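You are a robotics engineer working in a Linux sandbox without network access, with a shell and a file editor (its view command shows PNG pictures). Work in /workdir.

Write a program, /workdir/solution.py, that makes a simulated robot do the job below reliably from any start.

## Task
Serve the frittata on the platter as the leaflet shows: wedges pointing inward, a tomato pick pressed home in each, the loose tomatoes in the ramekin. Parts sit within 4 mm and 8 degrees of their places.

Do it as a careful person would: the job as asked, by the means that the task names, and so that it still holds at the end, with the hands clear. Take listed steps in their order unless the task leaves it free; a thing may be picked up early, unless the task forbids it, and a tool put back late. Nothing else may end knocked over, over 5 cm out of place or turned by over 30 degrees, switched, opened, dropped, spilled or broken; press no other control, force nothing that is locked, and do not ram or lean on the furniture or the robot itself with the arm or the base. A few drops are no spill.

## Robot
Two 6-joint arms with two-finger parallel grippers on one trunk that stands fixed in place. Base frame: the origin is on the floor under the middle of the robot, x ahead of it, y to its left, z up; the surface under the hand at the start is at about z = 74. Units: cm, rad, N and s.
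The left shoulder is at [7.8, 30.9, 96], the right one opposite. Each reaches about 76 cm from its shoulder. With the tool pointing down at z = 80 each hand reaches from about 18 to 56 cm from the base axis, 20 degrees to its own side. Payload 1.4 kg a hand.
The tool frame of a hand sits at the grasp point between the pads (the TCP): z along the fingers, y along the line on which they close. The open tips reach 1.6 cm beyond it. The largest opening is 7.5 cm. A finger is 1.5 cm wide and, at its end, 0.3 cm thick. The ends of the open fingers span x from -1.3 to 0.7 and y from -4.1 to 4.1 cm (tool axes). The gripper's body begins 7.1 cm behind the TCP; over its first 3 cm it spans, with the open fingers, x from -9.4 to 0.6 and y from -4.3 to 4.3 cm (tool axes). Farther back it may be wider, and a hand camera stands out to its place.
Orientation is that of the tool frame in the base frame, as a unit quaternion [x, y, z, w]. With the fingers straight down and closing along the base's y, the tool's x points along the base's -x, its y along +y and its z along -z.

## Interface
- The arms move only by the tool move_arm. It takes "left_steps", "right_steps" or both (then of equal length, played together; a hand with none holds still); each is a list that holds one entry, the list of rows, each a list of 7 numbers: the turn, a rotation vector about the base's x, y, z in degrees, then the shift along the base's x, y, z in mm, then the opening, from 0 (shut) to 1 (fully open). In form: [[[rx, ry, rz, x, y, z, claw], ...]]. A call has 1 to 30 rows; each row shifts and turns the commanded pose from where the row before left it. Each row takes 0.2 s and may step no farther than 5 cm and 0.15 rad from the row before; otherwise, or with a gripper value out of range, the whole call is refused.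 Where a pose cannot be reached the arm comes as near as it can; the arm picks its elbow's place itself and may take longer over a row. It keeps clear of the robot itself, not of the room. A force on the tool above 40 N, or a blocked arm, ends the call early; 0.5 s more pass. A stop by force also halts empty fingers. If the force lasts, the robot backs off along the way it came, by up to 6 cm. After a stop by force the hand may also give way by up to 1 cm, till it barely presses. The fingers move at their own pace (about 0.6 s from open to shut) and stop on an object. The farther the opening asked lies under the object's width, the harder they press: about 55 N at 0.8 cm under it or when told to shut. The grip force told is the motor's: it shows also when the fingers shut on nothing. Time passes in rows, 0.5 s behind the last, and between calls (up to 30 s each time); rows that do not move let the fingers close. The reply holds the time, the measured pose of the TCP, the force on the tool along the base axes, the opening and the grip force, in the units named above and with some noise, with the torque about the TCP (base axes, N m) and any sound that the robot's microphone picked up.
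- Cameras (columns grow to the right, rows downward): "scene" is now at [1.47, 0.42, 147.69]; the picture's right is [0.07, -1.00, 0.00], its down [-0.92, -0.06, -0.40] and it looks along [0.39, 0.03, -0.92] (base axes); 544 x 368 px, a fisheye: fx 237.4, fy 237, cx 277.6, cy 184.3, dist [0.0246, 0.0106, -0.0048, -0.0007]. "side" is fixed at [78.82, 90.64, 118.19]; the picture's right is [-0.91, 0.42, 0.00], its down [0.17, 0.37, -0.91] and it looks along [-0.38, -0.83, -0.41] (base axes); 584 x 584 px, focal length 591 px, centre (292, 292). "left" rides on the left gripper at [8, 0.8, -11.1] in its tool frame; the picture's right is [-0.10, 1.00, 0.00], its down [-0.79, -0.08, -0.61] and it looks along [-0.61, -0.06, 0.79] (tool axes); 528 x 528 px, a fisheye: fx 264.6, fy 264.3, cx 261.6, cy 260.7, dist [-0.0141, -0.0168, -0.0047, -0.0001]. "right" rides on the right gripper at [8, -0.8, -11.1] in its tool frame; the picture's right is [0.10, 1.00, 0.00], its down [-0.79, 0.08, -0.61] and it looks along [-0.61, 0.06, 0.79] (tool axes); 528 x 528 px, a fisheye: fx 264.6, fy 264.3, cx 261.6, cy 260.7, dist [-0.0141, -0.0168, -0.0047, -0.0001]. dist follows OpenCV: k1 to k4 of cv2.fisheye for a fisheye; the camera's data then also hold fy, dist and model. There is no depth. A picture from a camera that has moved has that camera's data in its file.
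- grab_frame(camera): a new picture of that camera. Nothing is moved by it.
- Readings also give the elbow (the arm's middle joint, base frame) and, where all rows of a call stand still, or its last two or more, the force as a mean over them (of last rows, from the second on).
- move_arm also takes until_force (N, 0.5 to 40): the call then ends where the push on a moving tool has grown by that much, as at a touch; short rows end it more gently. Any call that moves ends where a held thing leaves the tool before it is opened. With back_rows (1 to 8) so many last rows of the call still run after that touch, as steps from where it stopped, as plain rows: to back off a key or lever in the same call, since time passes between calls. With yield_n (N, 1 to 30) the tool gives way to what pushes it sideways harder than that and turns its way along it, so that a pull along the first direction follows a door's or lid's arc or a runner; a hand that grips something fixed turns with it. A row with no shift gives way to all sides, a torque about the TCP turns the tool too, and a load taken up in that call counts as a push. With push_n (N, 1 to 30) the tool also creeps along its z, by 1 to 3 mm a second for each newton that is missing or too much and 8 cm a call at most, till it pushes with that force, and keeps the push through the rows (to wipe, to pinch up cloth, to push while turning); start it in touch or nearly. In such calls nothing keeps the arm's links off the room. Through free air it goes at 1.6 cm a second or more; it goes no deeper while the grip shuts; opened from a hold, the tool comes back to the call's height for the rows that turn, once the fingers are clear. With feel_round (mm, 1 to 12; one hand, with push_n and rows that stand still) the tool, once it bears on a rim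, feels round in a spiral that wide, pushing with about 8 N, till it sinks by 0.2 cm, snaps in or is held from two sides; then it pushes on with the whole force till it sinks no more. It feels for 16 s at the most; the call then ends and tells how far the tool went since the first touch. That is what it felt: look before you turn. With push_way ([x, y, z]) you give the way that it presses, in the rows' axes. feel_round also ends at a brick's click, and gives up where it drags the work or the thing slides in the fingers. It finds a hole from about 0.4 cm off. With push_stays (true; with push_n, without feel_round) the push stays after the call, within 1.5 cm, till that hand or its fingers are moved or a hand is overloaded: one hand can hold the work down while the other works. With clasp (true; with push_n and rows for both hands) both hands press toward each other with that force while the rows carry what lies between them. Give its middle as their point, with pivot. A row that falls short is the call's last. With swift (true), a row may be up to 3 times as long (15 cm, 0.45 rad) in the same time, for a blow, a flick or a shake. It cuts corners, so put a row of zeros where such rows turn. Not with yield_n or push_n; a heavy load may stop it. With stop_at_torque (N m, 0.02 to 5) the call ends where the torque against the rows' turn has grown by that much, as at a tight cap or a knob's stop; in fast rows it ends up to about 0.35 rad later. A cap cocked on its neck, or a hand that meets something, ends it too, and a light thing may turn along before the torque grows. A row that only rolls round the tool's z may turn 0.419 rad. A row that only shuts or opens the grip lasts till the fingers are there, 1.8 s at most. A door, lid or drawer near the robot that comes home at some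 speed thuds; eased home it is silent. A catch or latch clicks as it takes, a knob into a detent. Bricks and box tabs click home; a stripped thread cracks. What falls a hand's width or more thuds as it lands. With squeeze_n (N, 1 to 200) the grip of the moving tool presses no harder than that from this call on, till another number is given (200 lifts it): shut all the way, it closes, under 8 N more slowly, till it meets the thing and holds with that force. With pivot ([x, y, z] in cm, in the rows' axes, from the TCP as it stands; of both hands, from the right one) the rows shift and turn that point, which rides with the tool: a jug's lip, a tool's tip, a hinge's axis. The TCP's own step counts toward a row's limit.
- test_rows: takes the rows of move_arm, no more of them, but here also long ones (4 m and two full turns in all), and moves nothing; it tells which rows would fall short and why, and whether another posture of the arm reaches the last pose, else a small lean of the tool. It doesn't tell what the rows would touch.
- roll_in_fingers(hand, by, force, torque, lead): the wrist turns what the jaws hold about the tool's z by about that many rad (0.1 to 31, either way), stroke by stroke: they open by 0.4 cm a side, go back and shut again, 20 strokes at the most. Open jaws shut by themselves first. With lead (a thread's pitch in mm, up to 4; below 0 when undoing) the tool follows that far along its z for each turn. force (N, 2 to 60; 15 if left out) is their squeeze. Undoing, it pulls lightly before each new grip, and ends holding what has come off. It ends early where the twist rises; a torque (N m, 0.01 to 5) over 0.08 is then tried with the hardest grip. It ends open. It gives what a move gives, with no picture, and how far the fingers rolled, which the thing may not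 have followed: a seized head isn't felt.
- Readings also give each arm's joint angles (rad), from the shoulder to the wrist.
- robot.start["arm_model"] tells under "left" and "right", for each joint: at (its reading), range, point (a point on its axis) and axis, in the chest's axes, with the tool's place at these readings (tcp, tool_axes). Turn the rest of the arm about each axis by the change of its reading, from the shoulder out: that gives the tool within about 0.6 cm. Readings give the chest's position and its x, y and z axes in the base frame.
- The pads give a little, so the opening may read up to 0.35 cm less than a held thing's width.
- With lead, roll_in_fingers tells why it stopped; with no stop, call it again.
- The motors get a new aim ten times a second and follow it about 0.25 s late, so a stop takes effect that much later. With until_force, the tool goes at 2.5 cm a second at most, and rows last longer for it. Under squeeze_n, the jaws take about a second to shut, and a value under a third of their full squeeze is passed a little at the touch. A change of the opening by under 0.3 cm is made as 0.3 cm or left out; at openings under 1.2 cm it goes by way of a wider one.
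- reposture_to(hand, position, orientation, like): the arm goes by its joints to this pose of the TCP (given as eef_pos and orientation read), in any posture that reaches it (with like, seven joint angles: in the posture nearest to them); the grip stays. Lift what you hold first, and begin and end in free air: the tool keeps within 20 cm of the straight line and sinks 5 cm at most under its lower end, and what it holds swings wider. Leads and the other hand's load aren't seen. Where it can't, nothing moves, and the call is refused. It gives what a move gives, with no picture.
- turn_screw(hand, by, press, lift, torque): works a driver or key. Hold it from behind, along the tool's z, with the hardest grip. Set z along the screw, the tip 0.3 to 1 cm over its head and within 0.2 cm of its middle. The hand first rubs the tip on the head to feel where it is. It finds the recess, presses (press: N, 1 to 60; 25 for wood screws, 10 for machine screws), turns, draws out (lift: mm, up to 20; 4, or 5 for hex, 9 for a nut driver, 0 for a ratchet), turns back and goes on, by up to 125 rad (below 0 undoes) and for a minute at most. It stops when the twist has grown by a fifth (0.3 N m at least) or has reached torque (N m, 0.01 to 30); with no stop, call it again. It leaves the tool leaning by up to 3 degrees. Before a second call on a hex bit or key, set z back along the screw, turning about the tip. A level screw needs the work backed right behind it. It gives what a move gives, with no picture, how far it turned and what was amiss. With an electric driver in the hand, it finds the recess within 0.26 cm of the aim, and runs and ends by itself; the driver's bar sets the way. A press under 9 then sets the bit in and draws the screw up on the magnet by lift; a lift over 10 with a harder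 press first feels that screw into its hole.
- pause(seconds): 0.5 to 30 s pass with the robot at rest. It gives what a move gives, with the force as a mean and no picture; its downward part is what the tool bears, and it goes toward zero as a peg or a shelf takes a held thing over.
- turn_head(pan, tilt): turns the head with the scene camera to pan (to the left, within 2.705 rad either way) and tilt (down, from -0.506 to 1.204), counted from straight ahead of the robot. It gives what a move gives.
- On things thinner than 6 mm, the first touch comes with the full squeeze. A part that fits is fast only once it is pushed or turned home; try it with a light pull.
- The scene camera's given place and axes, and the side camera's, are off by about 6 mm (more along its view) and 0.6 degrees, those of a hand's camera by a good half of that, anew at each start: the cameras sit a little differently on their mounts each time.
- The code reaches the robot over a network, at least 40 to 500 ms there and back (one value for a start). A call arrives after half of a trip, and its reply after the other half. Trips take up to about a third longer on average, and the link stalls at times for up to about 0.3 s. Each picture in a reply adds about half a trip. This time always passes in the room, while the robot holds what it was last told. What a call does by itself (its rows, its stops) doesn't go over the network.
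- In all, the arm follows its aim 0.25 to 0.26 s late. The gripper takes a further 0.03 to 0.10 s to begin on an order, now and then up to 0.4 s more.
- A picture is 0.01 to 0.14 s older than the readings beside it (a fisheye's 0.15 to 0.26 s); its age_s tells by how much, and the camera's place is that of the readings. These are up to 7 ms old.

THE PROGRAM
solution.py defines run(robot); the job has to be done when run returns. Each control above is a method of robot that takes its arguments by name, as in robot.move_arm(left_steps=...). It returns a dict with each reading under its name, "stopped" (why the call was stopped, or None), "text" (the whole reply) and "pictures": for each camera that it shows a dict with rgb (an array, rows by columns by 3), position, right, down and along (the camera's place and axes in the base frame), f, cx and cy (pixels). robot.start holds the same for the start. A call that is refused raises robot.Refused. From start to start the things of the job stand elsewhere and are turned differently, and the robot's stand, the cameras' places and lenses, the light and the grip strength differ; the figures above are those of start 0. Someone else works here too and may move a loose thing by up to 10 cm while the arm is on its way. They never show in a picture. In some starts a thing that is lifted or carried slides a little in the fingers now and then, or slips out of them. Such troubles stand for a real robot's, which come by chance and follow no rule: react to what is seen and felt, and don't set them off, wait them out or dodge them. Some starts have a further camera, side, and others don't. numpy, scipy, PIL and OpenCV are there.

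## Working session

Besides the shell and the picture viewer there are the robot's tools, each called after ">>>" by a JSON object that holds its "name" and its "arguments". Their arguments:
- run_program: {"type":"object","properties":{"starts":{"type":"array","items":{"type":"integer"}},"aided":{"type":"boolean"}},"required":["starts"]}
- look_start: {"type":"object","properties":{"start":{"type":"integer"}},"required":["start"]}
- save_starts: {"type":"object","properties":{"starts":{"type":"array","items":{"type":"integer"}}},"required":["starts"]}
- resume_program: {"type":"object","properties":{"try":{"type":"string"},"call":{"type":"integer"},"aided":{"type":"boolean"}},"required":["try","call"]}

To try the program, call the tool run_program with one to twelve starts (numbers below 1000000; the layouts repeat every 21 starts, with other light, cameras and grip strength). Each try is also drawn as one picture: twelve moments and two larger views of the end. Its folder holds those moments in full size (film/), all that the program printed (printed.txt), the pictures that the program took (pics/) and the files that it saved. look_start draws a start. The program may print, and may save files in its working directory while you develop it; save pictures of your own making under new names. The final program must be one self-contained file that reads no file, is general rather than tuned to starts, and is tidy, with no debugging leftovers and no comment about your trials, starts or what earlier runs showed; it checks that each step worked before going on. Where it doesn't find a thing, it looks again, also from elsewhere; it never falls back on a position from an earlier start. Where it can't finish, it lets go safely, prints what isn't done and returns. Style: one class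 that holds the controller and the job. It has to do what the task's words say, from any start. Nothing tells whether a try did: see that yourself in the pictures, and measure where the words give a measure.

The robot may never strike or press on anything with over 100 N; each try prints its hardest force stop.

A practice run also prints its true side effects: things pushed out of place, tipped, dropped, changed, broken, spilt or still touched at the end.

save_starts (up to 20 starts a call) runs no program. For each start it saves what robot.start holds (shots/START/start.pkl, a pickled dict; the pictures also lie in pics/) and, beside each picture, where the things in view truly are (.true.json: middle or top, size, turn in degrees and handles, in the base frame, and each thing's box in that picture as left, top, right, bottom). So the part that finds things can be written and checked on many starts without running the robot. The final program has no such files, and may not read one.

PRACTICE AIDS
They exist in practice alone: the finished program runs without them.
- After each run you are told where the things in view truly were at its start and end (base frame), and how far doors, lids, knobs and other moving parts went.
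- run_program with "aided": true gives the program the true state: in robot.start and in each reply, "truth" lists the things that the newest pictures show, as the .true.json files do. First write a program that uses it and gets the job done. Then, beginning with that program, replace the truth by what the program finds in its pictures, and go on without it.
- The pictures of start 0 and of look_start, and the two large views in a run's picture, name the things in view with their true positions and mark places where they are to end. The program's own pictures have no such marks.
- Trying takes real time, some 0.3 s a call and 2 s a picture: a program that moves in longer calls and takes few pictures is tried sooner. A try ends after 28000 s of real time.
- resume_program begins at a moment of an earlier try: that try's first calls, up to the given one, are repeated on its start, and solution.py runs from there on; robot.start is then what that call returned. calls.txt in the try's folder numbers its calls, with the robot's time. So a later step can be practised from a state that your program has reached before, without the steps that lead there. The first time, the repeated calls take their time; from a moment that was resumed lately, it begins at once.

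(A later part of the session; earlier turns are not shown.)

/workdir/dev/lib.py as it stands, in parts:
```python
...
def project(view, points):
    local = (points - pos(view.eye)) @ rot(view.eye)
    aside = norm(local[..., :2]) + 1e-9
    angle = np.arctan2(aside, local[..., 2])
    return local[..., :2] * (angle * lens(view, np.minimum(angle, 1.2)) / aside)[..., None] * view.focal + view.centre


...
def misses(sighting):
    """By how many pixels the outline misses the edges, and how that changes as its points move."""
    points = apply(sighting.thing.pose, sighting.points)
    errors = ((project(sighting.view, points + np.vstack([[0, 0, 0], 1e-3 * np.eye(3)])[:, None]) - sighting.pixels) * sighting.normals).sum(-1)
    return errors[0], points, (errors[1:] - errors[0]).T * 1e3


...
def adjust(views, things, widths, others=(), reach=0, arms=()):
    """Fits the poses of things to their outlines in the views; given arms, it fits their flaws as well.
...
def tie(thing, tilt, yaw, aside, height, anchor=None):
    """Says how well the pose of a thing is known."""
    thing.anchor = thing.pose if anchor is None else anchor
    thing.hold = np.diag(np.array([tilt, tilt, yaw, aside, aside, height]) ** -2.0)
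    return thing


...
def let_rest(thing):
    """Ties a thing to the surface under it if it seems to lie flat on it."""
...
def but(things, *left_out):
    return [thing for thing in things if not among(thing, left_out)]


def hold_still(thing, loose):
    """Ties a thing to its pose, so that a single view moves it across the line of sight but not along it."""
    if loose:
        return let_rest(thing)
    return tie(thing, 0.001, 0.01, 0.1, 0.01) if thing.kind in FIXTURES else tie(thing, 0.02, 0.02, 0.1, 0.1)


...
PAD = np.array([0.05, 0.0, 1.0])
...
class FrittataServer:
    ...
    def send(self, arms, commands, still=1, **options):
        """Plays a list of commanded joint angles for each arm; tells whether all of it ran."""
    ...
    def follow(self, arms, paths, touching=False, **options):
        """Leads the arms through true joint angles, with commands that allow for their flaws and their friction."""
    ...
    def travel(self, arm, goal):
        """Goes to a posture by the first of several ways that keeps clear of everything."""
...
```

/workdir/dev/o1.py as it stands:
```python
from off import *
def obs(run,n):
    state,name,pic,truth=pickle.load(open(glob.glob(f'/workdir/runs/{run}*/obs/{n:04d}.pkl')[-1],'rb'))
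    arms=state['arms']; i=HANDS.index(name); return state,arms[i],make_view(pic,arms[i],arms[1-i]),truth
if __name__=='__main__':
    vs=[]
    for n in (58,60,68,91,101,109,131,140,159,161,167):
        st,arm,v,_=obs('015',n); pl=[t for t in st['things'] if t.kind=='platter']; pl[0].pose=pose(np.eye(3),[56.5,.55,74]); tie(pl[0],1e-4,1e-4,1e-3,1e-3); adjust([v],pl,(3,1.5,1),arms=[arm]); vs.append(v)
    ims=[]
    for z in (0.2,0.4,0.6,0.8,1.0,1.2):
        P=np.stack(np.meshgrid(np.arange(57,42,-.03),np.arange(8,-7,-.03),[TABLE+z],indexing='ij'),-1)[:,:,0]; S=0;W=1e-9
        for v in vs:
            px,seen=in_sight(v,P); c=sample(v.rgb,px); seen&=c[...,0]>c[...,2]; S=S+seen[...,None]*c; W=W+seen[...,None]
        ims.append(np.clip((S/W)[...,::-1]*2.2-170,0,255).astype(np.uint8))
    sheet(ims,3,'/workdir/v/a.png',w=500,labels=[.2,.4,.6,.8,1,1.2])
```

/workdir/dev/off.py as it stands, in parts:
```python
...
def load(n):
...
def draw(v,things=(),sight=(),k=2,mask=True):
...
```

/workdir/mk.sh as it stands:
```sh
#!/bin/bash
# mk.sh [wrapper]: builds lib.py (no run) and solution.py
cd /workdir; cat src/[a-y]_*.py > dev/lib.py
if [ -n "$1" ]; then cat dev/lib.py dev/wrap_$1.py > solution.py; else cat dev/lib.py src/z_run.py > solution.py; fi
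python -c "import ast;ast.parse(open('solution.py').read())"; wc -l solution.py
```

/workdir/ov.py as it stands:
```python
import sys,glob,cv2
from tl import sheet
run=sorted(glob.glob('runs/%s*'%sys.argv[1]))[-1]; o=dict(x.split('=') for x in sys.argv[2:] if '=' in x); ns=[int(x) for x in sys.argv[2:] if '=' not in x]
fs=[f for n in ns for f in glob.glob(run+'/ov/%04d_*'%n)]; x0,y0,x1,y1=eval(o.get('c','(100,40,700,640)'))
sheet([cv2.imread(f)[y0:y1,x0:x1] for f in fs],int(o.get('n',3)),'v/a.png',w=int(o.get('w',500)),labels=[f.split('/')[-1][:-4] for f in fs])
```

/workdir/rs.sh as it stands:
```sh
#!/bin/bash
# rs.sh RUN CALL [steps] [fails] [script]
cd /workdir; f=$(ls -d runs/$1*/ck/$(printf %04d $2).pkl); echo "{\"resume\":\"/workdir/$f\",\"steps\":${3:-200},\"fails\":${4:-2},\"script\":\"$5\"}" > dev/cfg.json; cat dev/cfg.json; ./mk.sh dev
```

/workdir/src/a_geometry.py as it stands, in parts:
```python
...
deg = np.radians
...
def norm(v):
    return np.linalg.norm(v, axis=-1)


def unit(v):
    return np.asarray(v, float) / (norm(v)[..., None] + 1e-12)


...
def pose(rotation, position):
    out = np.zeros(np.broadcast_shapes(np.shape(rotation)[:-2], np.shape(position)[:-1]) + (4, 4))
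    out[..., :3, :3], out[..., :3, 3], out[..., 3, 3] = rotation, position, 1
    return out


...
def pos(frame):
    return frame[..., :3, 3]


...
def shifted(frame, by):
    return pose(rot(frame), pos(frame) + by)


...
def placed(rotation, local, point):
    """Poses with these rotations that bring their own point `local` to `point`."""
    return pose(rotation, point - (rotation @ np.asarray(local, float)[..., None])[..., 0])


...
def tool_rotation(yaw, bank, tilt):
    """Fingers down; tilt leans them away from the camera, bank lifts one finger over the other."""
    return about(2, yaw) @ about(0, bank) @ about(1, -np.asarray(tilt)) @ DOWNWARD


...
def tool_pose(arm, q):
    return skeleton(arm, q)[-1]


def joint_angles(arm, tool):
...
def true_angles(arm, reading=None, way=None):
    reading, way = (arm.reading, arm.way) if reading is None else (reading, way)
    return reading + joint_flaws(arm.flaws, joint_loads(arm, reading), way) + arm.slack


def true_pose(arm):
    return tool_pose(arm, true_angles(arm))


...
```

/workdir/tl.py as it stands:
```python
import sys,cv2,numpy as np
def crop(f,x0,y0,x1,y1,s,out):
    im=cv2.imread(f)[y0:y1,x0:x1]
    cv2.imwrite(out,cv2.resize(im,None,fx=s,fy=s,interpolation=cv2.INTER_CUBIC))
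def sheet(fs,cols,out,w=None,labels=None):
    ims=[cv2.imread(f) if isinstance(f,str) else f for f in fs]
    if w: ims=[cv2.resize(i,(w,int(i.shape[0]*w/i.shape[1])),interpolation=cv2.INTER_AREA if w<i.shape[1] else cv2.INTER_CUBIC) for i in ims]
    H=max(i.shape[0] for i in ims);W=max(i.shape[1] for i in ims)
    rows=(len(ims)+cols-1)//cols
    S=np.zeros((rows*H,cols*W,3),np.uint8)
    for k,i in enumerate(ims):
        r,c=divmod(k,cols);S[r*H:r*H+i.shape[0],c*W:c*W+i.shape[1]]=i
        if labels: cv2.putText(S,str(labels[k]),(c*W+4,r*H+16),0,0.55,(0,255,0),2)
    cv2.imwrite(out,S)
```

```bash
cd /workdir; cat runs/016_start0/dbg.txt | sed 's/slack \[[^]]*\]//; s/  */ /g' | cut -c1-380
```

```text
[48 0s] STEP 0 {'ramekin': 0, 'tomato': 0, 'wedge': 0, 'pick': 0} real 0
[48 0s] TAKE right ramekin [ 66.41 -21.42 73.95] gap 2.6 cost 0.0 ybt [ 60. -15. 23.] at [-3.79 -0.38 2.19]
[50 125s] obs r | ramekin [ 66.26 -21.69 73.99] -32.5 d[-0.11 -0.08 3.23 -0.15 -0.27 0.04] m0.59/81 true [66.4, -20.9, 75.7] -93.0/0
[51 128s] settle r 1 [-0.06 0.06 -0.02]
[54 133s] settle r 3 [-0.2 -0.11 -0.26]
[56 138s] fingers 0.0 [(0.36, 22.0)]
[57 140s] SET_DOWN
[57 140s] release [56.57 0.55 74.79] 0.1 gap 2.2 cost 0.0
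[60 150s] obs r | platter [56.44 0.55 73.99] 0.3 d[ 0.01 0.01 0.28 -0.13 0. -0. ] m1.00/66 true [56.5, 1.0, 74.8] -90.0/0 | HELD [ 1.43 -3.2 3.94] d[-0.04 0.47 -0.97 0.19 -0.1 0.07] m0.77/65 b23 true [56.3, 0.8, 80.1] -64.0/1
[60 150s] release [56.45 0.55 74.79] 0.3 gap 2.2 cost 0.0
[62 153s] obs r | platter [56.43 0.55 73.99] 0.4 d[ 0.01 -0. 0.1 -0.01 -0. -0. ] m0.94/69 true [56.5, 1.0, 74.8] -90.0/0 | HELD [ 1.46 -3.18 3.93] d[ 1.04 -0.53 0.2 0.04 0.02 -0. ] m0.78/67 b23 true [56.1, 0.9, 77.2] -65.0/2
[66 160s] settle r 4 [ 0.05 -0.02 -0. ]
[68 163s] fingers 2.2 [(2.16, 0.1)]
[70 165s] obs r | platter [56.43 0.63 73.99] 0.1 d[ 0.01 -0. -0.37 -0. 0.08 -0. ] m0.99/76 true [56.5, 1.0, 74.8] -90.0/0 | ramekin [56.61 0.53 74.81] -5.5 d[-0.07 -0.54 -5.68 0.26 -0.02 -0.22] m0.83/71 true [56.6, 1.0, 76.5] -63.0/0
[70 165s] STEP 1 {'ramekin': 0, 'tomato': 0, 'wedge': 0, 'pick': 0} real 35
[70 165s] TAKE right tomato [32.54 2.32 75.24] gap 3.9 cost 0.0 ybt [80. 0. 15.] at [ 0. -0. 0.]
[72 170s] obs r | tomato [32.49 2.52 75.19] -53.3 d[ 0.23 0. 0.01 -0.05 0.2 -0.05] m1.00/36 true [32.6, 2.7, 75.2] 36.0/0
[74 174s] settle r 2 [-0.12 -0.04 -0.04]
[77 179s] settle r 3 [-0.02 0.06 0.03]
[79 182s] fingers 0.0 [(2.3, 2.2)]
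[80 185s] SET_DOWN
[80 185s] release [58.36 0.53 77.29] -140.6 gap 3.5 cost 0.8
[82 192s] obs r | ramekin [56.5 0.53 74.84] -5.5 d[ 0.05 0.09 -0.02 -0.11 0. 0.04] m0.77/77 true [56.6, 1.0, 76.5] -63.0/0 | HELD [ 0.03 -0.12 1.07] d[-0.01 0. -0.01 -0.02 -0.12 0.07] m1.00/22 b9 true [58.8, 1.2, 82.3] -57.0/30
[82 192s] release [58.25 0.53 76.92] -112.6 gap 3.0 cost 0.7
[84 198s] obs r | ramekin [56.46 0.56 74.86] -5.5 d[ 0.04 0.19 0.05 -0.04 0.03 0.01] m0.80/69 true [56.6, 1.0, 76.5] -63.0/0 | HELD [ 0. -0.14 1.12] d[-0. 0. -0. -0.03 -0.01 0.05] m1.00/22 b9 true [58.4, 1.0, 81.6] -35.0/24
[84 198s] release [58.21 0.56 76.94] -112.6 gap 3.5 cost 0.6
[86 202s] obs r | ramekin [56.41 0.52 74.77] -5.5 d[-0. 1.04 -0.05 -0.05 -0.04 -0.09] m0.71/48 true [56.6, 1.0, 76.5] -63.0/0 | HELD [-0.06 -0.13 1.18] d[ 0. 0. 0. -0.06 0.01 0.06] m1.00/22 b9 true [58.3, 1.0, 78.6] -35.0/24
[89 207s] settle r 3 [-0. 0.03 -0.03]
[91 211s] fingers 3.5 [(3.5, 0.0)]
[93 214s] obs r | ramekin [56.42 0.5 74.86] -5.5 d[-0.02 -0.28 0.05 0.01 -0.02 0.1 ] m0.82/68 true [56.6, 1.0, 76.5] -63.0/0 | tomato [58.16 0.66 76.39] -115.5 d[-1.61 3.7 -1.13 -0.08 0.06 -0.66] m0.97/36 true [58.1, 1.1, 76.4] -35.0/24
[93 214s] STEP 2 {'ramekin': 1, 'tomato': 0, 'wedge': 0, 'pick': 0} real 79
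[93 214s] TAKE right tomato [ 44.05 -24.33 75.88] gap 3.9 cost 0.3 ybt [-50. 0. 0.] at [-0. 0. -0.]
[95 221s] obs r | tomato [ 43.91 -24.28 75.99] 30.1 d[ 4.46 1.6 -10.22 -0.14 0.06 0.11] m1.00/36 true [44.0, -23.8, 75.8] 71.0/31
[97 225s] settle r 2 [-0.01 -0.1 -0.13]
[98 227s] settle r 1 [-0.03 -0.03 -0.07]
[100 230s] fingers 0.0 [(2.21, 5.5)]
[101 232s] SET_DOWN
[101 232s] release [56.42 2.25 77.34] 154.5 gap 3.4 cost 1.7
[104 245s] obs r | ramekin [56.52 0.47 74.82] -5.5 d[-0.28 0.1 -0.02 0.09 -0.03 -0.04] m0.60/63 true [56.6, 1.0, 76.5] -63.0/0 | HELD [ 0.01 -0.12 1.08] d[-0.01 0.01 -0.01 -0.04 -0.12 0.08] m0.90/20 b14 true [56.5, 2.9, 81.9] -166.0/71
[104 245s] release [56.52 2.22 77.3 ] 154.4 gap 3.4 cost 2.1
[106 249s] obs r | ramekin [56.52 0.47 74.82] -5.5 d[0. 0. 0. 0. 0. 0.] m0.40/45 true [56.6, 1.0, 76.5] -63.0/0 | HELD [-0.02 -0.17 1.13] d[-0. 0. -0. -0.03 -0.05 0.05] m0.91/22 b14 true [56.8, 2.6, 78.9] -167.0/72
[106 249s] PRINT trying again: the ramekin is not where it was
[106 249s] STEP 3 {'ramekin': 0, 'tomato': 1, 'wedge': 0, 'pick': 0} real 113
[106 249s] RECOVER
[107 252s] LAY_ASIDE
[107 252s] SET_DOWN
[107 252s] release [29. 6. 75.17] 134.3 gap 2.9 cost 3.1
[109 258s] obs r | HELD [-0.05 -0.15 1.16] d[ 0. 0. 0. -0.02 0.02 0.03] m1.00/21 b14 true [28.9, 6.2, 79.4] 171.0/45
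[109 258s] release [29. 6. 75.17] 164.3 gap 2.9 cost 2.9
[111 263s] obs r | HELD [-0.07 -0.13 1.18] d[ 0. 0. 0. -0.02 0.03 0.02] m1.00/21 b14 true [29.0, 6.1, 79.5] -159.0/45
[111 263s] release [29. 6. 75.17] 134.3 gap 2.9 cost 2.8
[113 267s] obs r | HELD [-0.09 -0.13 1.21] d[ 0. 0. 0. -0.02 -0. 0.03] m1.00/21 b14 true [29.0, 6.2, 79.4] 171.0/45
[118 277s] settle r 4 [ 0.05 -0.02 0. ]
[120 280s] fingers 2.9 [(2.88, 0.1)]
[122 282s] obs r | tomato [28.91 6.17 75.19] 134.6 d[ 0.15 -0.01 -0. -0.02 0.09 -0.02] m1.00/36 true [29.0, 6.2, 75.2] 171.0/45
[122 282s] SEEK
[122 282s] PARK
[133 317s] SURVEY
[133 317s] PARK
[135 325s] PARK
[182 443s] TAKE left wedge [60.58 29.7 76.44] gap 6.3 cost 0.4 ybt [-0. -0. 22.] at [1.4 0. 0.3]
[184 467s] obs l | wedge [60.59 29.73 76.5 ] 179.6 d[ 0.02 -0.07 -0.17 0.01 0.03 0.06] m0.94/99 true [60.4, 30.0, 76.5] 180.0/0
[186 472s] settle l 2 [-0.08 -0.06 -0.01]
[189 477s] settle l 3 [-0. -0.09 0.18]
[191 482s] fingers 0.0 [(3.98, 6.7)]
[192 484s] SET_DOWN
[192 484s] release [48.7 5.1 76.12] 150.1 gap 5.8 cost 0.0
[194 488s] obs l | platter [56.55 0.58 73.97] 0.1 d[-0.03 0.01 0.01 -0.01 0.01 0. ] m0.98/101 true [56.5, 1.0, 74.8] -90.0/0 | HELD [-1.38 -0.14 1.98] d[ 0.22 -0.3 0.78 -0.25 -0.14 0.17] m0.96/89 b22 true [48.1, 5.5, 80.3] 149.0/1
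[194 488s] release [48.69 5.11 76.12] 150.1 gap 5.8 cost 0.0
[196 491s] obs l | platter [56.53 0.55 73.97] 0.1 d[-0.01 0.02 0.02 -0.01 -0.03 0. ] m0.94/97 true [56.5, 1.0, 74.8] -90.0/0 | HELD [-1.44 -0.14 2.01] d[ 0.16 -0.61 -0.22 -0.06 -0. 0.03] m0.98/87 b22 true [48.4, 6.1, 77.7] 151.0/1
[200 498s] settle l 4 [ 0.1 -0.09 0.17]
[202 501s] fingers 5.8 [(5.77, 0.1)]
[204 503s] obs l | platter [56.56 0.56 73.97] 0.1 d[-0.02 0. -0.02 0.02 0.01 0. ] m0.94/103 true [56.5, 1.0, 74.8] -90.0/0 | wedge [48.39 5.19 76.08] 150.7 d[-0.11 -0.73 0.55 -0.35 0.19 -0. ] m0.96/99 true [48.3, 5.6, 76.1] 151.0/0
[204 503s] STEP 4 {'ramekin': 0, 'tomato': 1, 'wedge': 0, 'pick': 0} real 299
[204 503s] TAKE left wedge [48.39 5.19 76.08] gap 6.3 cost 1.9 ybt [-29. -0. 15.] at [ 1.4 -0. 0.3]
[206 507s] obs l | wedge [48.34 5.2 76.09] 150.9 d[ 0. 0. 0.18 -0.05 0.02 0.02] m0.95/99 true [48.3, 5.6, 76.1] 151.0/0
[207 510s] settle l 1 [-0.08 0.01 0.04]
[208 512s] settle l 1 [-0.08 0.04 0.03]
[210 515s] fingers 0.0 [(3.89, 5.6)]
[211 518s] SET_DOWN
[211 518s] release [48.7 5.08 76.13] 150.1 gap 5.7 cost 0.0
[213 520s] obs l | platter [56.52 0.6 73.98] 0.1 d[-0.02 0.01 0.02 -0.03 0.04 0. ] m1.00/86 true [56.5, 1.0, 74.8] -90.0/0 | HELD [-1.3 -0.09 1.84] d[ 0.53 -0.66 -0.15 -0.07 -0.09 0.19] m0.97/89 b14 true [48.3, 5.7, 77.4] 150.0/1
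[217 527s] settle l 4 [-0.01 -0.14 -0.03]
[219 530s] fingers 5.7 [(5.68, 0.1)]
[221 533s] obs l | platter [56.55 0.59 73.98] 0.1 d[-0.02 0. -0.06 0.02 -0.01 0. ] m0.97/95 true [56.5, 1.0, 74.8] -90.0/0 | wedge [48.38 5.34 76.1 ] 150.1 d[-0.04 -0.51 -0.22 -0.29 0.14 -0.04] m0.90/99 true [48.4, 5.7, 76.1] 150.0/0
[221 533s] STEP 5 {'ramekin': 0, 'tomato': 1, 'wedge': 0, 'pick': 0} real 321
[221 533s] TAKE left wedge [48.38 5.34 76.1 ] gap 6.3 cost 3.4 ybt [-30. -0. 15.] at [1.4 0. 0.3]
[223 536s] obs l | wedge [48.37 5.33 76.1 ] 150.2 d[-0. 0. 0.14 -0.01 -0.01 -0. ] m0.89/99 true [48.4, 5.7, 76.1] 150.0/0
[224 538s] settle l 1 [-0.06 0.07 0.04]
[227 544s] settle l 3 [ 0.13 -0.38 -0.04]
[229 547s] fingers 0.0 [(4.28, 6.9)]
[230 549s] SET_DOWN
[230 549s] release [48.69 5.13 76.13] 150.1 gap 6.1 cost 0.0
[232 551s] obs l | platter [56.54 0.58 73.98] 0.1 d[-0.02 0.01 0.01 -0. -0.01 0. ] m1.00/84 true [56.5, 1.0, 74.8] -90.0/0 | HELD [-1.93 -0.13 1.78] d[-2.96 0.55 1.01 -0.71 -0.13 0.12] m0.82/90 b16 true [48.9, 5.1, 77.5] 148.0/0
[236 559s] settle l 4 [0.07 0.07 0.14]
[238 562s] fingers 6.1 [(6.08, 0.1)]
[240 564s] obs l | platter [56.58 0.52 73.98] 0.1 d[-0.02 0. 0.02 0.03 -0.07 0. ] m0.94/100 true [56.5, 1.0, 74.8] -90.0/0 | wedge [48.76 5.08 76.07] 149.0 d[-0.02 -0.52 -0.94 0.11 -0.09 -0.1 ] m0.94/99 true [48.5, 5.6, 76.1] 149.0/0
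[240 564s] STEP 6 {'ramekin': 0, 'tomato': 1, 'wedge': 0, 'pick': 0} real 344
[240 564s] TURN_PLATTER
[244 577s] obs l | platter [56.51 0.68 73.98] -0.2 d[-0.05 -0.02 -0.28 -0.06 0.16 0. ] m0.94/93 true [56.5, 1.0, 74.8] -90.0/0
[246 582s] settle l 2 [-0.07 0.08 -0.18]
[249 587s] settle l 3 [-0.35 0.03 -0.34]
[251 589s] obs r | platter [56.43 0.6 73.98] -0.5 d[ 0.01 -0.02 -0.32 -0.08 -0.08 0. ] m0.83/92 true [56.5, 1.0, 74.8] -90.0/0
[252 592s] settle r 1 [-0.15 -0.08 -0.08]
[253 593s] settle r 1 [ 0.09 0.03 -0. ]
[255 598s] fingers 0.0 [(0.31, 27.1), (0.42, 27.9)]
[256 603s] pinches [56.85 0.3 73.98] 55.1 [(0.25, [7.9, -1.2, -4.6]), (0.42, [-15.8, -1.8, 1.5])]
 TEXT 257 stopped in row 6 (left hand): the held thing left the tool; the commanded pose is now the measured one
[257 606s] pinches [56.1 0.65 73.98] 60.6 [(0.0, [-0.2, -0.8, -0.7]), (0.42, [-5.1, -1.3, -2.5])]
[259 610s] fingers 2.2 [(2.21, 0.1), (2.16, 0.0)]
[261 614s] PRINT trying again: stopped in row 6 (left hand): the held thing left the tool; the commanded pose is now the measured one
[261 614s] STEP 7 {'ramekin': 0, 'tomato': 1, 'wedge': 1, 'pick': 0} real 382
[261 614s] RECOVER
[261 614s] TAKE left wedge [50.21 31.06 76.53] gap 6.3 cost 0.4 ybt [-77. -0. 15.] at [1.4 0. 0.3]
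[264 624s] obs l | wedge [50.19 31.1 76.49] 102.8 d[ 0.01 -0.04 0.13 -0.02 0.04 -0.04] m0.95/76 true [50.1, 31.3, 76.5] 103.0/0
[266 628s] settle l 2 [-0.06 0.16 0.09]
[269 633s] settle l 3 [-0.11 0.07 -0.28]
[271 637s] fingers 0.0 [(3.84, 2.9)]
[272 639s] SET_DOWN
[272 639s] release [48.19 5.12 76.06] 150.6 gap 5.6 cost 0.0
[274 646s] obs l | platter [56.1 0.65 73.98] 60.6 d[0. 0. 0. 0. 0. 0.] m0.32/97 true [56.9, 1.0, 74.8] -32.0/0 | HELD [-1.03 -0.08 2.35] d[-1.38 0.26 0.64 0.2 -0.08 0.7 ] m0.97/91 b15 true [48.0, 5.7, 79.8] 150.0/1
[274 646s] PRINT trying again: the platter is not where it was
```

```bash
cd /workdir; cat > dev/fo.py <<'EOF'
from off import *
def flog(run):
    out=[]
    with open(glob.glob(f'/workdir/runs/{run}*/follow.pkl')[-1],'rb') as f:
        while True:
            try: out.append(pickle.load(f))
            except EOFError: return out
if __name__=='__main__':
    a,b=int(sys.argv[2]),int(sys.argv[3]); I=lambda x:' '.join('%4d'%v for v in np.round(x*1e3))
    for d in flog(sys.argv[1]):
        if a<=d['n']<=b: print(d['n'],d['hand'][0],'%2d'%d['rows'],'want',I(d['goal']-d['t0']),'|dq',I(d['q1']-d['q0']),'|lag0',I(d['c0']-d['q0']),'|lag1',I(d['c1']-d['q1']),'|miss',I(d['goal']-d['t1']))
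EOF
cd dev; python fo.py 016 183 250
```

```text
184 l  4 want    2   43   49  -83   -9   -6 |dq   17   45   41  -78  -19  -18 |lag0   -6   27  -16  -29   14    8 |lag1    4   23   29  -35  -16   -6 |miss   -8   -2    7   -5    3    5
185 l  2 want   -8   -2    7   -5    3    5 |dq  -16   -2    2   -4   16   13 |lag0    4   23   29  -35  -16   -6 |lag1   -4  -44   31  -35   16   10 |miss    1   -2    5   -1   -6   -2
186 l  3 want    1   21   25  -45   -6   -2 |dq    0   28   29  -51   -9   -6 |lag0   -4  -44   31  -35   16   10 |lag1   -3   18   25  -29  -22  -13 |miss    1   -4   -3    6   -3   -2
187 l  2 want    1   -4   -3    6   -3   -2 |dq    9   -3    1    5   -9   -6 |lag0   -3   18   25  -29  -22  -13 |lag1   10  -47  -16   17  -14   -8 |miss   -1   -4   -3    6    6    3
188 l  2 want   -1   -4   -3    6    6    3 |dq    0    0   -3    3   14    9 |lag0   10  -47  -16   17  -14   -8 |lag1   10  -47  -14   16   19   12 |miss   -1   -4    1    2   -2    1
191 l  5 want    0  -58  -73  131    0    0 |dq    3  -59  -65  130    0    1 |lag0    9  -47  -10   13   18    5 |lag1    6  -43  -22   15   18    4 |miss   -3    1   -7    1    0   -1
192 l 12 want -520 -230  420 -191   -6   -7 |dq -530 -221  424 -194  -17  -10 |lag0    6  -43  -22   15   18    4 |lag1   -2  -52   26  -33  -13  -14 |miss    2   -8   -5   -2    5   -4
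194 l  4 want    5   34   45  -90    4   10 |dq   15   40   44  -84   16   20 |lag0   -2  -52   26  -33  -13  -14 |lag1    7   13   31  -37   15    8 |miss   -2   -3    1   -5   -6   -3
196 l  2 want   -7   22   -4  -14   -2   -6 |dq  -12   20    0  -25  -11  -12 |lag0    7   13   31  -37   15    8 |lag1   -6   17   -9  -23  -16  -13 |miss   -2    2   -3   11    3   -1
197 l  2 want   -2    2   -3   11    3   -1 |dq    0    2   -4   26   11   -1 |lag0   -6   17   -9  -23  -16  -13 |lag1   -6   16   -8    3   19  -12 |miss   -2    0    1  -10   -2    0
198 l  2 want   -2    0    1  -10   -2    0 |dq   -2   -1   11  -22   -5    0 |lag0   -6   16   -8    3   19  -12 |lag1   -5   16   20  -26  -21  -12 |miss   -1    1  -11    7   -3    0
199 l  2 want   -1    1  -11    7   -3    0 |dq   -1    2   -5    9    0   -3 |lag0   -5   16   20  -26  -21  -12 |lag1   -4   14  -16   16  -22  -10 |miss    1   -1   -4    2   -3    2
200 l  2 want    1    9    0  -13   -3    2 |dq    1   17  -17   -2   -4   11 |lag0   -4   14  -16   16  -22  -10 |lag1   -4   10    0  -43  -18    8 |miss    0   -8   17  -16    1   -1
202 l  5 want    0  -77  -56  133    0    0 |dq    0  -77  -64  143   -5    0 |lag0   -5   12   -2  -42  -23    8 |lag1   -6  -46   -7   10  -18    8 |miss    0   -3    8   -6    5    0
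204 l  6 want   -3   98 -181  186    6   -4 |dq   -1   90 -170  176   17  -11 |lag0   -6  -46   -7   10  -18    8 |lag1   -6   28  -25   25   13  -12 |miss   -2   10  -11   10   -6    0
206 l  4 want   -3   49   36  -79  -10    2 |dq   -1   52   30  -83  -17    7 |lag0   -6   28  -25   25   13  -12 |lag1   -6   19   23  -23  -18   11 |miss   -1   -3    5   -1    2    2
207 l  3 want   -1   23   23  -46    2    2 |dq   -1   29   13  -40    6    0 |lag0   -6   19   23  -23  -18   11 |lag1   -5   15   30  -29   20   11 |miss   -1   -6   10   -5    2    2
210 l  5 want    0  -68  -62  131    0    0 |dq    2  -66  -60  139    0   -2 |lag0   -4   16   27  -26   15   11 |lag1   -6  -49  -16   12   15   12 |miss   -2   -5   -1   -3    0    2
211 l  4 want    2   54   10  -68  -11  -13 |dq   10   57   22  -78  -16  -16 |lag0   -6  -49  -16   12   15   12 |lag1   10   18   11  -22  -21  -15 |miss    0    0  -14    5   -1   -3
213 l  2 want   -3   18  -13    1    8   -4 |dq   -8   20  -17   -2   13   -4 |lag0   10   18   11  -22  -21  -15 |lag1   -8   18  -14  -20   20  -12 |miss   -3   -3    5    3    1    0
214 l  2 want   -3   -3    5    3    1    0 |dq    0   -8   21    0    1   -2 |lag0   -8   18  -14  -20   20  -12 |lag1   -8  -42    6   25   19  -10 |miss   -3    2  -17    8    0    2
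215 l  2 want   -3    2  -17    8    0    2 |dq   -1    4  -15   13    3    9 |lag0   -8  -42    6   25   19  -10 |lag1   -8   23  -24   18   16   10 |miss   -2    1   -1   -5   -2    0
216 l  2 want   -2    1   -1   -5   -2    0 |dq    0    2   -4   -3   -7    1 |lag0   -8   23  -24   18   16   10 |lag1   -8   21  -20  -27  -21    9 |miss   -2   -1    4   -7   -2   -1
217 l  2 want   -2    8   10  -22   -2   -1 |dq   -1    8    5  -16   -1    1 |lag0   -8   21  -20  -27  -21    9 |lag1   -7   21   21  -29  -20    9 |miss   -1    0    3   -6    0   -2
219 l  5 want    0  -65  -67  131    0    0 |dq    1  -57  -80  143   -2   -1 |lag0   -7   22   17  -21  -19    8 |lag1   -9  -51   -8   14  -17   10 |miss   -1  -11   15   -7    2    1
221 l  4 want    1  -38   74  -53    2    0 |dq   -1  -31   60  -55    5    2 |lag0   -9  -51   -8   14  -17   10 |lag1   -8  -47   28  -24   22    8 |miss    1   -7   12   -2    3   -2
223 l  4 want    1   35   57  -89   -1   -1 |dq   -2   38   57  -94    7    3 |lag0   -8  -47   28  -24   22    8 |lag1   -6   18   22  -21   15    4 |miss    3    0   -1    5   -7   -4
224 l  3 want    3   26   17  -40   -7   -4 |dq    9   30   21  -35  -11  -11 |lag0   -6   18   22  -21   15    4 |lag1   10   14   18  -29  -22  -12 |miss    2   -4   -4   -5   -3    0
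225 l  2 want    2   -4   -4   -5   -3    0 |dq    5   -6   -8   -8   -6   -7 |lag0   10   14   18  -29  -22  -12 |lag1    6  -46  -11  -22  -16   -5 |miss   -3   -1    5    3    4    7
226 l  2 want   -3   -1    5    3    4    7 |dq   -6   -5   10   15   12   12 |lag0    6  -46  -11  -22  -16   -5 |lag1  -11  -40   17   10   18   13 |miss   -5    5   -6   -7   -2    2
229 l  5 want    0  -69  -62  131    0    0 |dq   -3  -69  -54  125    0    1 |lag0  -10  -41   16    6   17   12 |lag1   -7  -43  -23   22   17   11 |miss    3    1   -7    6    0   -1
230 l  4 want    1   68  -10  -68   -8   -2 |dq   -2   84  -31  -51  -10  -12 |lag0   -7  -43  -23   22   17   11 |lag1   -5    6    6  -48  -22   -8 |miss    3  -13   21  -22   -4    3
232 l  3 want   26  -32  104  -97  -63    0 |dq   37  -44  124 -118  -62   -1 |lag0   -5    6    6  -48  -22   -8 |lag1    6  -47   20  -26  -23   -6 |miss   -3    9  -22   21   -1    1
233 l  2 want   -3    9  -22   21   -1    1 |dq   -9    6  -19   26   -8    0 |lag0    6  -47   20  -26  -23   -6 |lag1  -11   22  -19   16  -15   -6 |miss   -2    6   -1    1    7    1
234 l  2 want   -2    6   -1    1    7    1 |dq   -3   10  -15   12    8   12 |lag0  -11   22  -19   16  -15   -6 |lag1  -10   15   -5    4   20   15 |miss    1   -4   14  -11    5   -4
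235 l  2 want    1   -4   14  -11    5   -4 |dq    6   -5   15  -20    7   -9 |lag0  -10   15   -5    4   20   15 |lag1    8  -48   23  -24   16   -9 |miss    2   -2   -3    4   -2   -2
236 l  2 want    2    8    3  -11   -2   -2 |dq    3    9    2   -6   -8   -4 |lag0    8  -48   23  -24   16   -9 |lag1    5   19   25  -31  -22   -6 |miss   -1    2    1   -5    0    2
238 l  5 want    0  -70  -61  131    0    0 |dq    1  -77  -54  131   -4    1 |lag0    5   17   27  -28  -20   -3 |lag1    4  -40  -20   21  -16   -4 |miss   -1    5   -6    5    4   -1
240 l  9 want  322  289 -455  191 -222  305 |dq  323  287 -465  199 -222  315 |lag0    4  -40  -20   21  -16   -4 |lag1    5   18    4    3  -19   12 |miss   -1    3   10   -8    1   -3
241 r 21 want  496  542   33 -874 -202 -1583 |dq  501  537   32 -873 -203 -1579 |lag0    2  -12    2   12   10  -11 |lag1    7   29   11  -25  -19  -17 |miss    1    5    0   -8   -1   -4
242 l  4 want   -2    2   10   -9    1   -7 |dq  -13   10    7  -16    2  -14 |lag0    4   17    4    2  -19    9 |lag1   -6    6   41  -33   22   -7 |miss    3   -8    2    3    5    1
244 l  4 want    8   26   53  -78   -2   -7 |dq   14   17   67  -90  -11   -7 |lag0   -6    6   41  -33   22   -7 |lag1    8   21   26  -24  -17   -8 |miss    3    9  -15   12    3    0
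245 l  2 want    3    9  -15   12    3    0 |dq    1    7  -16   18   11   -1 |lag0    8   21   26  -24  -17   -8 |lag1    8   20   -5   11   17   -6 |miss    2    2    3   -2   -2    1
246 l  3 want    2   26   21  -43   -2    1 |dq    2   31   14  -42  -13    3 |lag0    8   20   -5   11   17   -6 |lag1    6   12   37  -35  -15   19 |miss    0   -5    6   -6    5    5
247 l  2 want    0   -5    6   -6    5    5 |dq    0  -15   33  -22    8    9 |lag0    6   12   37  -35  -15   19 |lag1    6  -47    9  -16   23   11 |miss    0    7  -27   16    3   -5
248 l  2 want    0    7  -27   16    3   -5 |dq    0   11  -42   26    4  -12 |lag0    6  -47    9  -16   23   11 |lag1    6   20  -13   20   22  -11 |miss    0   -1   16   -5   -1    0
249 r  4 want    8    4   -4   -5   -5  -15 |dq    8    3   -1  -10   -5  -15 |lag0    6   26    9  -25  -19  -17 |lag1    6   25  -27  -14  -18  -14 |miss   -1    0   -3    5    0    0
```

```bash
cd /workdir; python ov.py 016 86 106 196 204 244 274
```

```text
(no output)
```

View /workdir/v/a.png

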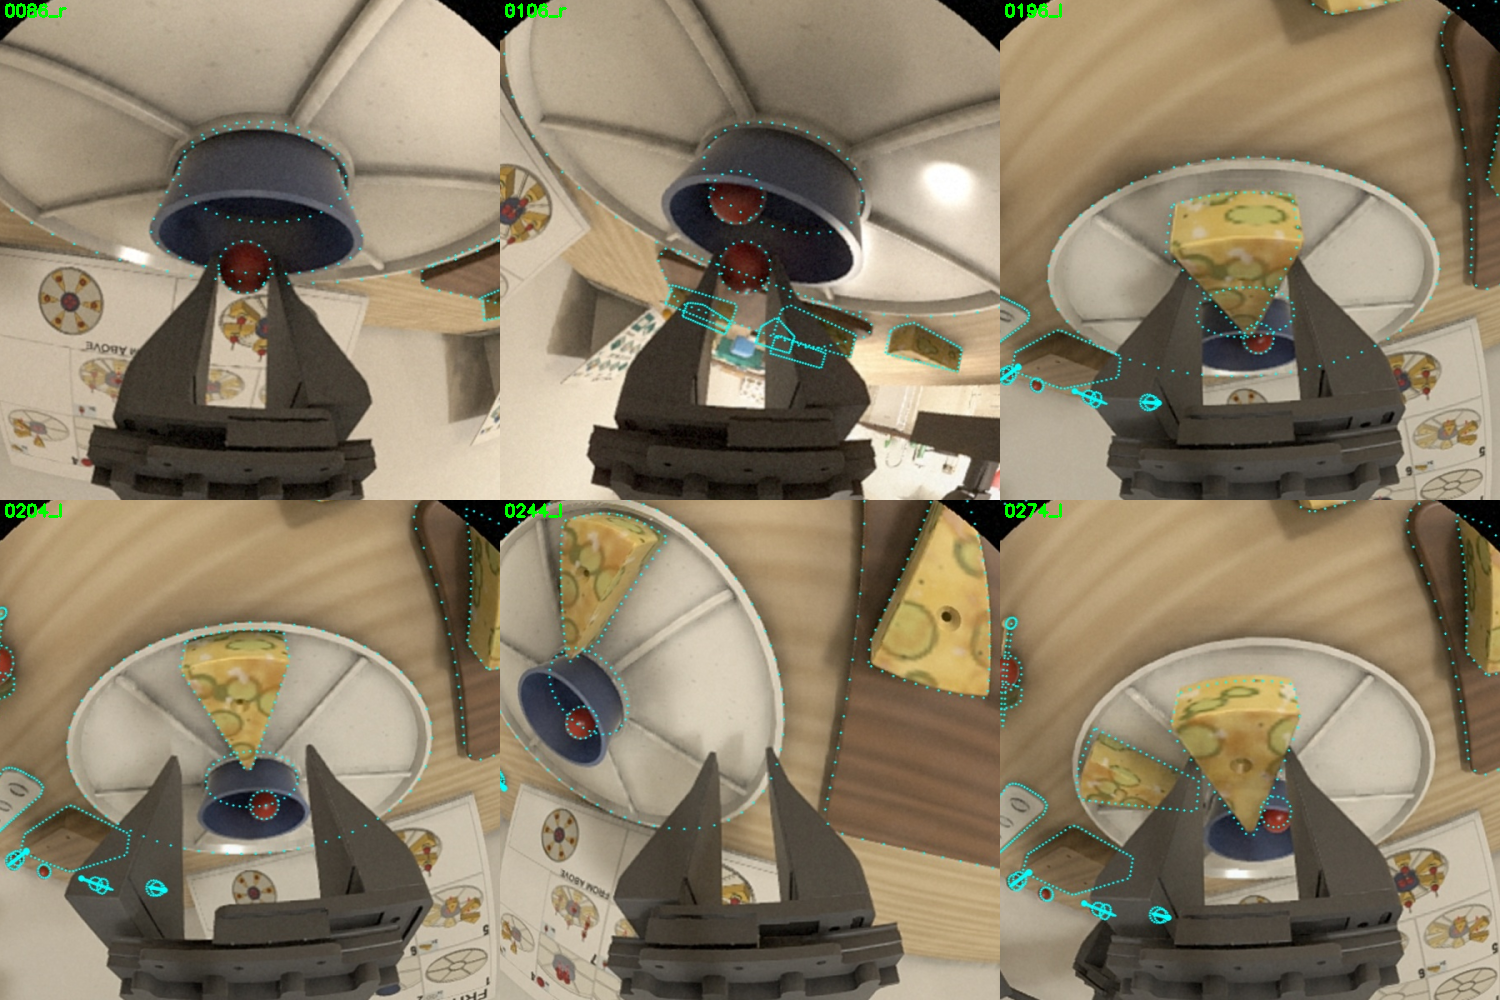

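```bash
cd /workdir; cat > dev/s1.py <<'EOF'
arm=s.left; rng=np.random.default_rng(0); out=[]
T=placed(tool_rotation(deg(-30),0.,deg(15)),PAD,np.array([47,6,84.])); s.travel(arm,joint_angles(arm,T))
def rec(tag): out.append((tag,arm.command.copy(),arm.reading.copy(),np.array(s.reply['left_joint angles'])))
# hysteresis loops, one joint at a time, in steps of 4 mrad
for j in (0,1,2,3,4):
    amp={0:20,1:56,2:40,3:40,4:32}[j]; rec(('start',j))
    for d in [1]*(amp//8)+[-1]*(amp//4)+[1]*(amp//8):
        s.send([arm],[[arm.command+np.eye(6)[j]*d*.004*k for k in (1,2)]],still=1); rec(('h',j))
for rows in (2,6,14):
    for i in range(14):
        t0=true_angles(arm); goal=joint_angles(arm,shifted(T,rng.normal(0,.3,3))); w0=arm.way
        s.follow([arm],[[t0+t*(goal-t0) for t in np.arange(1,rows+1)/rows]]); out.append((('m',rows),goal-t0,goal-true_angles(arm),pos(tool_pose(arm,goal))-pos(true_pose(arm))))
pickle.dump(out,open('out.pkl','wb'))
EOF
./rs.sh 015 48 9 2 /workdir/dev/s1.py; sed -i 's/exec(open(cfg\[.script.\]).read(), globals(), dict(s=s))/exec(open(cfg["script"]).read(), dict(globals(), s=s))/' dev/wrap_dev.py; ./mk.sh dev
```

```text
{"resume":"/workdir/runs/015_start0/ck/0048.pkl","steps":9,"fails":2,"script":"/workdir/dev/s1.py"}
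1977 solution.py
1977 solution.py
```

>>> {"name": "resume_program", "arguments": {"try": "015_start0", "call": 48}}

```text
start 0: the program ran to its end; ended at 384 s after 136 calls; force stops 0; side effects: none; picture: runs/017_start0/film.png
truly, at the start (base frame, cm): serving platter middle [56.5, 1.0, 74.8], turned -90.0 degrees; salad ramekin middle [66.4, -20.9, 75.7], turned -93.0 degrees; salad tomato middle [32.6, 2.7, 75.2], turned 36.0 degrees; salad tomato middle [58.1, -42.7, 75.2], turned -22.0 degrees; salad tomato middle [44.0, -23.8, 75.8], turned 71.0 degrees; salad tomato middle [34.3, -22.5, 75.2], turned -154.0 degrees; frittata wedge middle [59.6, 46.8, 75.3], turned -39.0 degrees; frittata wedge middle [36.0, 16.8, 75.3], turned 3.0 degrees; frittata wedge middle [47.2, 22.0, 76.5], turned 0.0 degrees; frittata wedge middle [44.1, 40.5, 76.5], turned 3.0 degrees; frittata wedge middle [60.4, 30.0, 76.5], turned 180.0 degrees; frittata wedge middle [50.1, 31.3, 76.5], turned 103.0 degrees; tomato pick middle [36.0, -4.1, 75.2], turned 122.0 degrees; tomato pick middle [74.5, -30.0, 75.2], turned -27.0 degrees; tomato pick middle [31.9, -41.7, 75.2], turned -117.0 degrees; tomato pick middle [45.3, -43.2, 75.2], turned 87.0 degrees
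truly, at the end (base frame, cm): serving platter middle [56.5, 1.0, 74.8], turned -90.0 degrees; salad ramekin middle [66.4, -20.9, 75.7], turned -93.0 degrees; salad tomato middle [32.6, 2.7, 75.2], turned 36.0 degrees; salad tomato middle [58.1, -42.7, 75.2], turned -22.0 degrees; salad tomato middle [44.0, -23.8, 75.8], turned 71.0 degrees; salad tomato middle [34.3, -22.5, 75.2], turned -154.0 degrees; frittata wedge middle [59.6, 46.8, 75.3], turned -39.0 degrees; frittata wedge middle [36.0, 16.8, 75.3], turned 3.0 degrees; frittata wedge middle [47.2, 22.0, 76.5], turned 0.0 degrees; frittata wedge middle [44.1, 40.5, 76.5], turned 3.0 degrees; frittata wedge middle [60.4, 30.0, 76.5], turned 180.0 degrees; frittata wedge middle [50.1, 31.3, 76.5], turned 103.0 degrees; tomato pick middle [36.0, -4.1, 75.2], turned 122.0 degrees; tomato pick middle [74.5, -30.0, 75.2], turned -27.0 degrees; tomato pick middle [31.9, -41.7, 75.2], turned -117.0 degrees; tomato pick middle [45.3, -43.2, 75.2], turned 87.0 degrees
calls 184 {'ramekin': 0, 'tomato': 0, 'wedge': 0, 'pick': 0} real 157
```

```bash
cd /workdir; cat > dev/a1.py <<'EOF'
from off import *
out=pickle.load(open(glob.glob('/workdir/runs/017*/out.pkl')[0],'rb')); I=lambda x:' '.join('%4d'%v for v in np.round(x*1e3))
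for o in out:
    if o[0][0]=='start': c0,q0,j0=o[1:]; print('joint',o[0][1],'lag',I(c0-q0))
    if o[0][0]=='h' and o[0][1] in (1,2,3): print('  cmd',I((o[1]-c0)[o[0][1]:][:1]),'| dq',I(o[2]-q0),'| enc',I((o[3]-j0)[[0,1,3,4,5,6]]))
for rows in (2,6,14):
    m=[o for o in out if o[0]==('m',rows)]; print(rows,'want',I(np.std([o[1] for o in m],0)),'miss',I(np.sqrt(np.mean([o[2]**2 for o in m],0))),'pos',np.sqrt(np.mean([o[3]**2 for o in m],0)))
EOF
cd dev; python a1.py
```

```text
joint 0 lag   -6   27  -21  -27   17   11
joint 1 lag    3   22  -11  -13   18    4
  cmd    8 | dq    0   10   -4    0    0   -1 | enc    0   11   -4    0    0    0
  cmd   16 | dq   -1   16   -8    2    1   -1 | enc    0   14   -4    0    0    0
  cmd   24 | dq   -1   17   -6    2    1   -1 | enc    0   16   -4    0    0    0
  cmd   32 | dq    0   37  -11    4    0   -1 | enc    0   35   -7    0    0    0
  cmd   40 | dq    0   37  -10    2    0    0 | enc    0   37   -7    0    0    0
  cmd   48 | dq   -1   55  -14    5    0    1 | enc    0   52   -9    2    0    0
  cmd   56 | dq    0   54  -13    4    0    0 | enc    0   52   -9    0    0    0
  cmd   48 | dq    0   56  -15    5    0    0 | enc    0   56  -12    2    0    0
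  cmd   40 | dq    0   56  -16    2    3    1 | enc    0   56  -14    2    2    0
  cmd   32 | dq   -1   56  -17    3    3   -1 | enc    0   56  -14    0    2    0
  cmd   24 | dq    1   55  -15    0    2    1 | enc    0   56  -16    2    2    0
  cmd   16 | dq   -1   55  -18    3    4    0 | enc    0   54  -16    0    2    0
  cmd    8 | dq    0   53  -14    0    2    1 | enc    0   54  -14    0    2    0
  cmd    0 | dq   -1   54  -16    1    2    0 | enc    0   54  -16    0    2    0
  cmd   -8 | dq    0   52  -15   -1    3    0 | enc    0   52  -16    0    2    0
  cmd  -16 | dq    0   51  -15   -1    5    1 | enc    0   51  -14   -2    2    0
  cmd  -24 | dq    2   48  -18    0    2    1 | enc   -2   47  -16    0    2    0
  cmd  -32 | dq    0   36  -15   -1    5    0 | enc   -2   37  -16   -2    2    0
  cmd  -40 | dq    0   23  -16   -1    5    0 | enc    0   23  -14   -2    2    0
  cmd  -48 | dq   -1   19  -17   -1    4    1 | enc    0   19  -14   -2    4    0
  cmd  -56 | dq    0   13  -19    1    4    2 | enc    0   12  -16   -2    4    0
  cmd  -48 | dq   -1   11  -16   -2    4    0 | enc    0   11  -16   -4    4    0
  cmd  -40 | dq    0   13  -21    2    4    0 | enc    0   12  -16   -2    4    0
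  cmd  -32 | dq    1   12  -18    0    3    0 | enc   -2   12  -16   -2    2    0
  cmd  -24 | dq    1   12  -18    0    4    1 | enc    0   12  -16   -2    4    0
  cmd  -16 | dq    0   13  -18    0    4    1 | enc    0   12  -16   -2    4    0
  cmd   -8 | dq    0   13  -17   -1    4    1 | enc    0   12  -16   -2    4    0
  cmd    0 | dq    1   12  -16   -2    3    0 | enc   -2   12  -18   -2    4    0
joint 2 lag    1   10    5  -12   15    4
  cmd    8 | dq   -2    0    0    0    2    1 | enc    2    0    2    0    0    0
  cmd   16 | dq   -1    2   -3    3    2    1 | enc    2    0    4    0    0    0
  cmd   24 | dq   -2   -1    7   -2    3    2 | enc    2    0    7    0    0    0
  cmd   32 | dq   -2    1   16    1    2    0 | enc    2    0   20    0    0    0
  cmd   40 | dq   -1    1   23    2    4    0 | enc    0    0   27    0    0    0
  cmd   32 | dq   -1    1   23    1    4    0 | enc    0    2   27    0    0    0
  cmd   24 | dq    0    1   23    1    2    1 | enc    0    2   27    0    0    0
  cmd   16 | dq   -1    1   25   -1    2    0 | enc    2    2   25    0    0    0
  cmd    8 | dq    0    2   19    1    3    1 | enc    0    2   23    0    0    0
  cmd    0 | dq   -2    3   17    2    3    2 | enc    0    2   21    0    0    0
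  cmd   -8 | dq   -1    2    6    0    2    1 | enc    0    4    7    0    2    0
  cmd  -16 | dq   -1    4   -2    3    3    1 | enc    2    4    4    0    0    1
  cmd  -24 | dq   -1    4   -3    2    2    0 | enc    2    4    0    0    2    1
  cmd  -32 | dq   -1    5  -19    4    3    2 | enc    0    4  -14    0    0    1
  cmd  -40 | dq    0    5  -21    2    2    1 | enc    0    4  -17    0    2    1
  cmd  -32 | dq   -1    2  -17   -1    3    2 | enc    2    4  -17    0    2    1
  cmd  -24 | dq   -2    3  -17   -1    3    1 | enc    2    4  -17    0    2    1
  cmd  -16 | dq    0    5  -21    2    2    1 | enc    0    4  -17    0    0    1
  cmd   -8 | dq   -2    4  -20    2    4    1 | enc    2    4  -15   -2    2    1
  cmd    0 | dq   -1    4  -13    1    3    2 | enc    2    4   -8   -2    2    1
joint 3 lag    2    6   18  -13   12    2
  cmd    8 | dq    0    0    5    0    1    0 | enc    0    0    5    0    0    0
  cmd   16 | dq    1    0    6    0    0   -1 | enc   -2    0    5    2    0   -1
  cmd   24 | dq    0    0    6    0    2    0 | enc   -2    0    7    2    0    0
  cmd   32 | dq    2    3    3    5   -1   -1 | enc   -2    0    5    4    0   -1
  cmd   40 | dq    1    2    5   12    1   -2 | enc   -2    2    5   13    0    0
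  cmd   32 | dq    0    0    9   13    2   -2 | enc   -2    2    5   18    0   -1
  cmd   24 | dq    0   -1   11   11    0   -1 | enc   -2    2    5   16    0    0
  cmd   16 | dq   -2    2    5   15    2   -2 | enc    0    2    5   16    0    0
  cmd    8 | dq    0    0    9   12    2   -1 | enc   -2    0    8   14    0    0
  cmd    0 | dq    0    1    9   12    2   -1 | enc   -2    2    7   14    0    0
  cmd   -8 | dq    0    2    8    4    3    0 | enc   -2    2    7    6    0    0
  cmd  -16 | dq    0    1    9   -3    2    0 | enc   -2    2    7   -1    0    0
  cmd  -24 | dq    0    1    9   -9    2    0 | enc   -2    2    7   -7    0    0
  cmd  -32 | dq    0    1   10  -17    2   -1 | enc    0    2    7  -14    0    0
  cmd  -40 | dq    0    1   11  -20    2   -1 | enc    0    2    7  -15    0    0
  cmd  -32 | dq    0    1   12  -26    2    1 | enc   -2    2    8  -22    0    0
  cmd  -24 | dq    0    1   12  -27    2   -1 | enc    0    2    8  -22    1    0
  cmd  -16 | dq    0    2    9  -24    1    1 | enc   -2    2    8  -22    0    0
  cmd   -8 | dq    0    2   10  -25    1   -1 | enc    0    2    8  -21    1    0
  cmd    0 | dq   -1    3    9  -20    2    0 | enc    0    3    7  -17    1    0
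joint 4 lag    3    3    9    7   10    2
2 want    9   17   32   19    5    7 miss    3    3    5    4    2    3 pos [0.1  0.12 0.18]
6 want   10   25   45   22    4   11 miss    2    3    6    5    3    3 pos [0.08 0.08 0.12]
14 want    5   22   45   26    3    6 miss    2    5    7    6    3    2 pos [0.08 0.08 0.11]
```

```bash
cd /workdir; cat > dev/o2.py <<'EOF'
from o1 import *
ims=[]
for n in (184,204,206,221,223,240,264,194,196,213,232,274):
    st,arm,v,tr=obs('016',n); things=st['things']
    if arm.load:
        w=arm.load; w.pose=v.tool@arm.held; oth=[]
    else:
        w=[t for t in st['focus'] if t.kind=='wedge'][0]; oth=but(things,w)
        adjust([v],[let_rest(w)],(5,2.5),oth,20); adjust([v],[hold_still(t,t is w) for t in things],(3,1.2),arms=[arm])
    p0=w.pose; tie(w,.3,.3,3,3); S=adjust([v],[w],(3,1.5,1,1),oth,10); d=pos(w.pose)-pos(p0); s=unit(pos(p0)-pos(v.eye))
    print(n,'held' if arm.load else 'rest','dist %.1f'%norm(pos(p0)-pos(v.eye)),'along %.2f'%(d@s),'d',d,'tilt',np.degrees(w.pose[2,:2]),'m %.2f'%w.match,'rms %.2f'%np.median(abs(misses(S[0][2])[0])))
    if n in(184,204,264,196,213,274):
        im=draw(v,[w],S,k=4,mask=False); c=(project(v,pos(w.pose))*4).astype(int); ims.append(im[max(c[1]-330,0):c[1]+330,c[0]-330:c[0]+330])
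sheet(ims,3,'/workdir/v/a.png',w=560)
EOF
cd dev; python o2.py
```

```text
184 rest dist 19.0 along 0.05 d [ 0.01 -0.   -0.07] tilt [ 1.51 -0.11] m 0.96 rms 0.13
204 rest dist 19.0 along 0.17 d [ 0.07 -0.07 -0.15] tilt [0.55 1.  ] m 0.96 rms 0.15
206 rest dist 19.1 along 0.08 d [ 0.02 -0.04 -0.07] tilt [0.62 1.48] m 0.96 rms 0.11
221 rest dist 18.9 along 0.02 d [-0.04 -0.07 -0.02] tilt [0.72 5.12] m 0.89 rms 0.16
223 rest dist 18.8 along 0.02 d [-0.02 -0.03 -0.02] tilt [0.64 2.34] m 0.90 rms 0.15
240 rest dist 19.6 along 0.33 d [ 0.14 -0.11 -0.28] tilt [ 0.5  -0.14] m 0.95 rms 0.16
264 rest dist 19.2 along 0.14 d [-0.01 -0.09 -0.11] tilt [0.43 1.23] m 0.95 rms 0.10
194 held dist 16.0 along 0.39 d [ 0.26 -0.32 -0.11] tilt [-0.04  0.78] m 0.97 rms 0.29
196 held dist 16.3 along 0.06 d [ 0.06 -0.03 -0.01] tilt [-0.14  0.38] m 0.97 rms 0.19
213 held dist 15.9 along 0.25 d [ 0.08 -0.16 -0.2 ] tilt [-0.46  1.79] m 0.96 rms 0.25
232 held dist 15.9 along 0.94 d [ 0.82 -0.68 -0.22] tilt [-1.44  0.68] m 0.98 rms 0.22
274 held dist 15.9 along 0.64 d [ 0.02 -0.16 -0.87] tilt [0.09 1.19] m 0.97 rms 0.17
```

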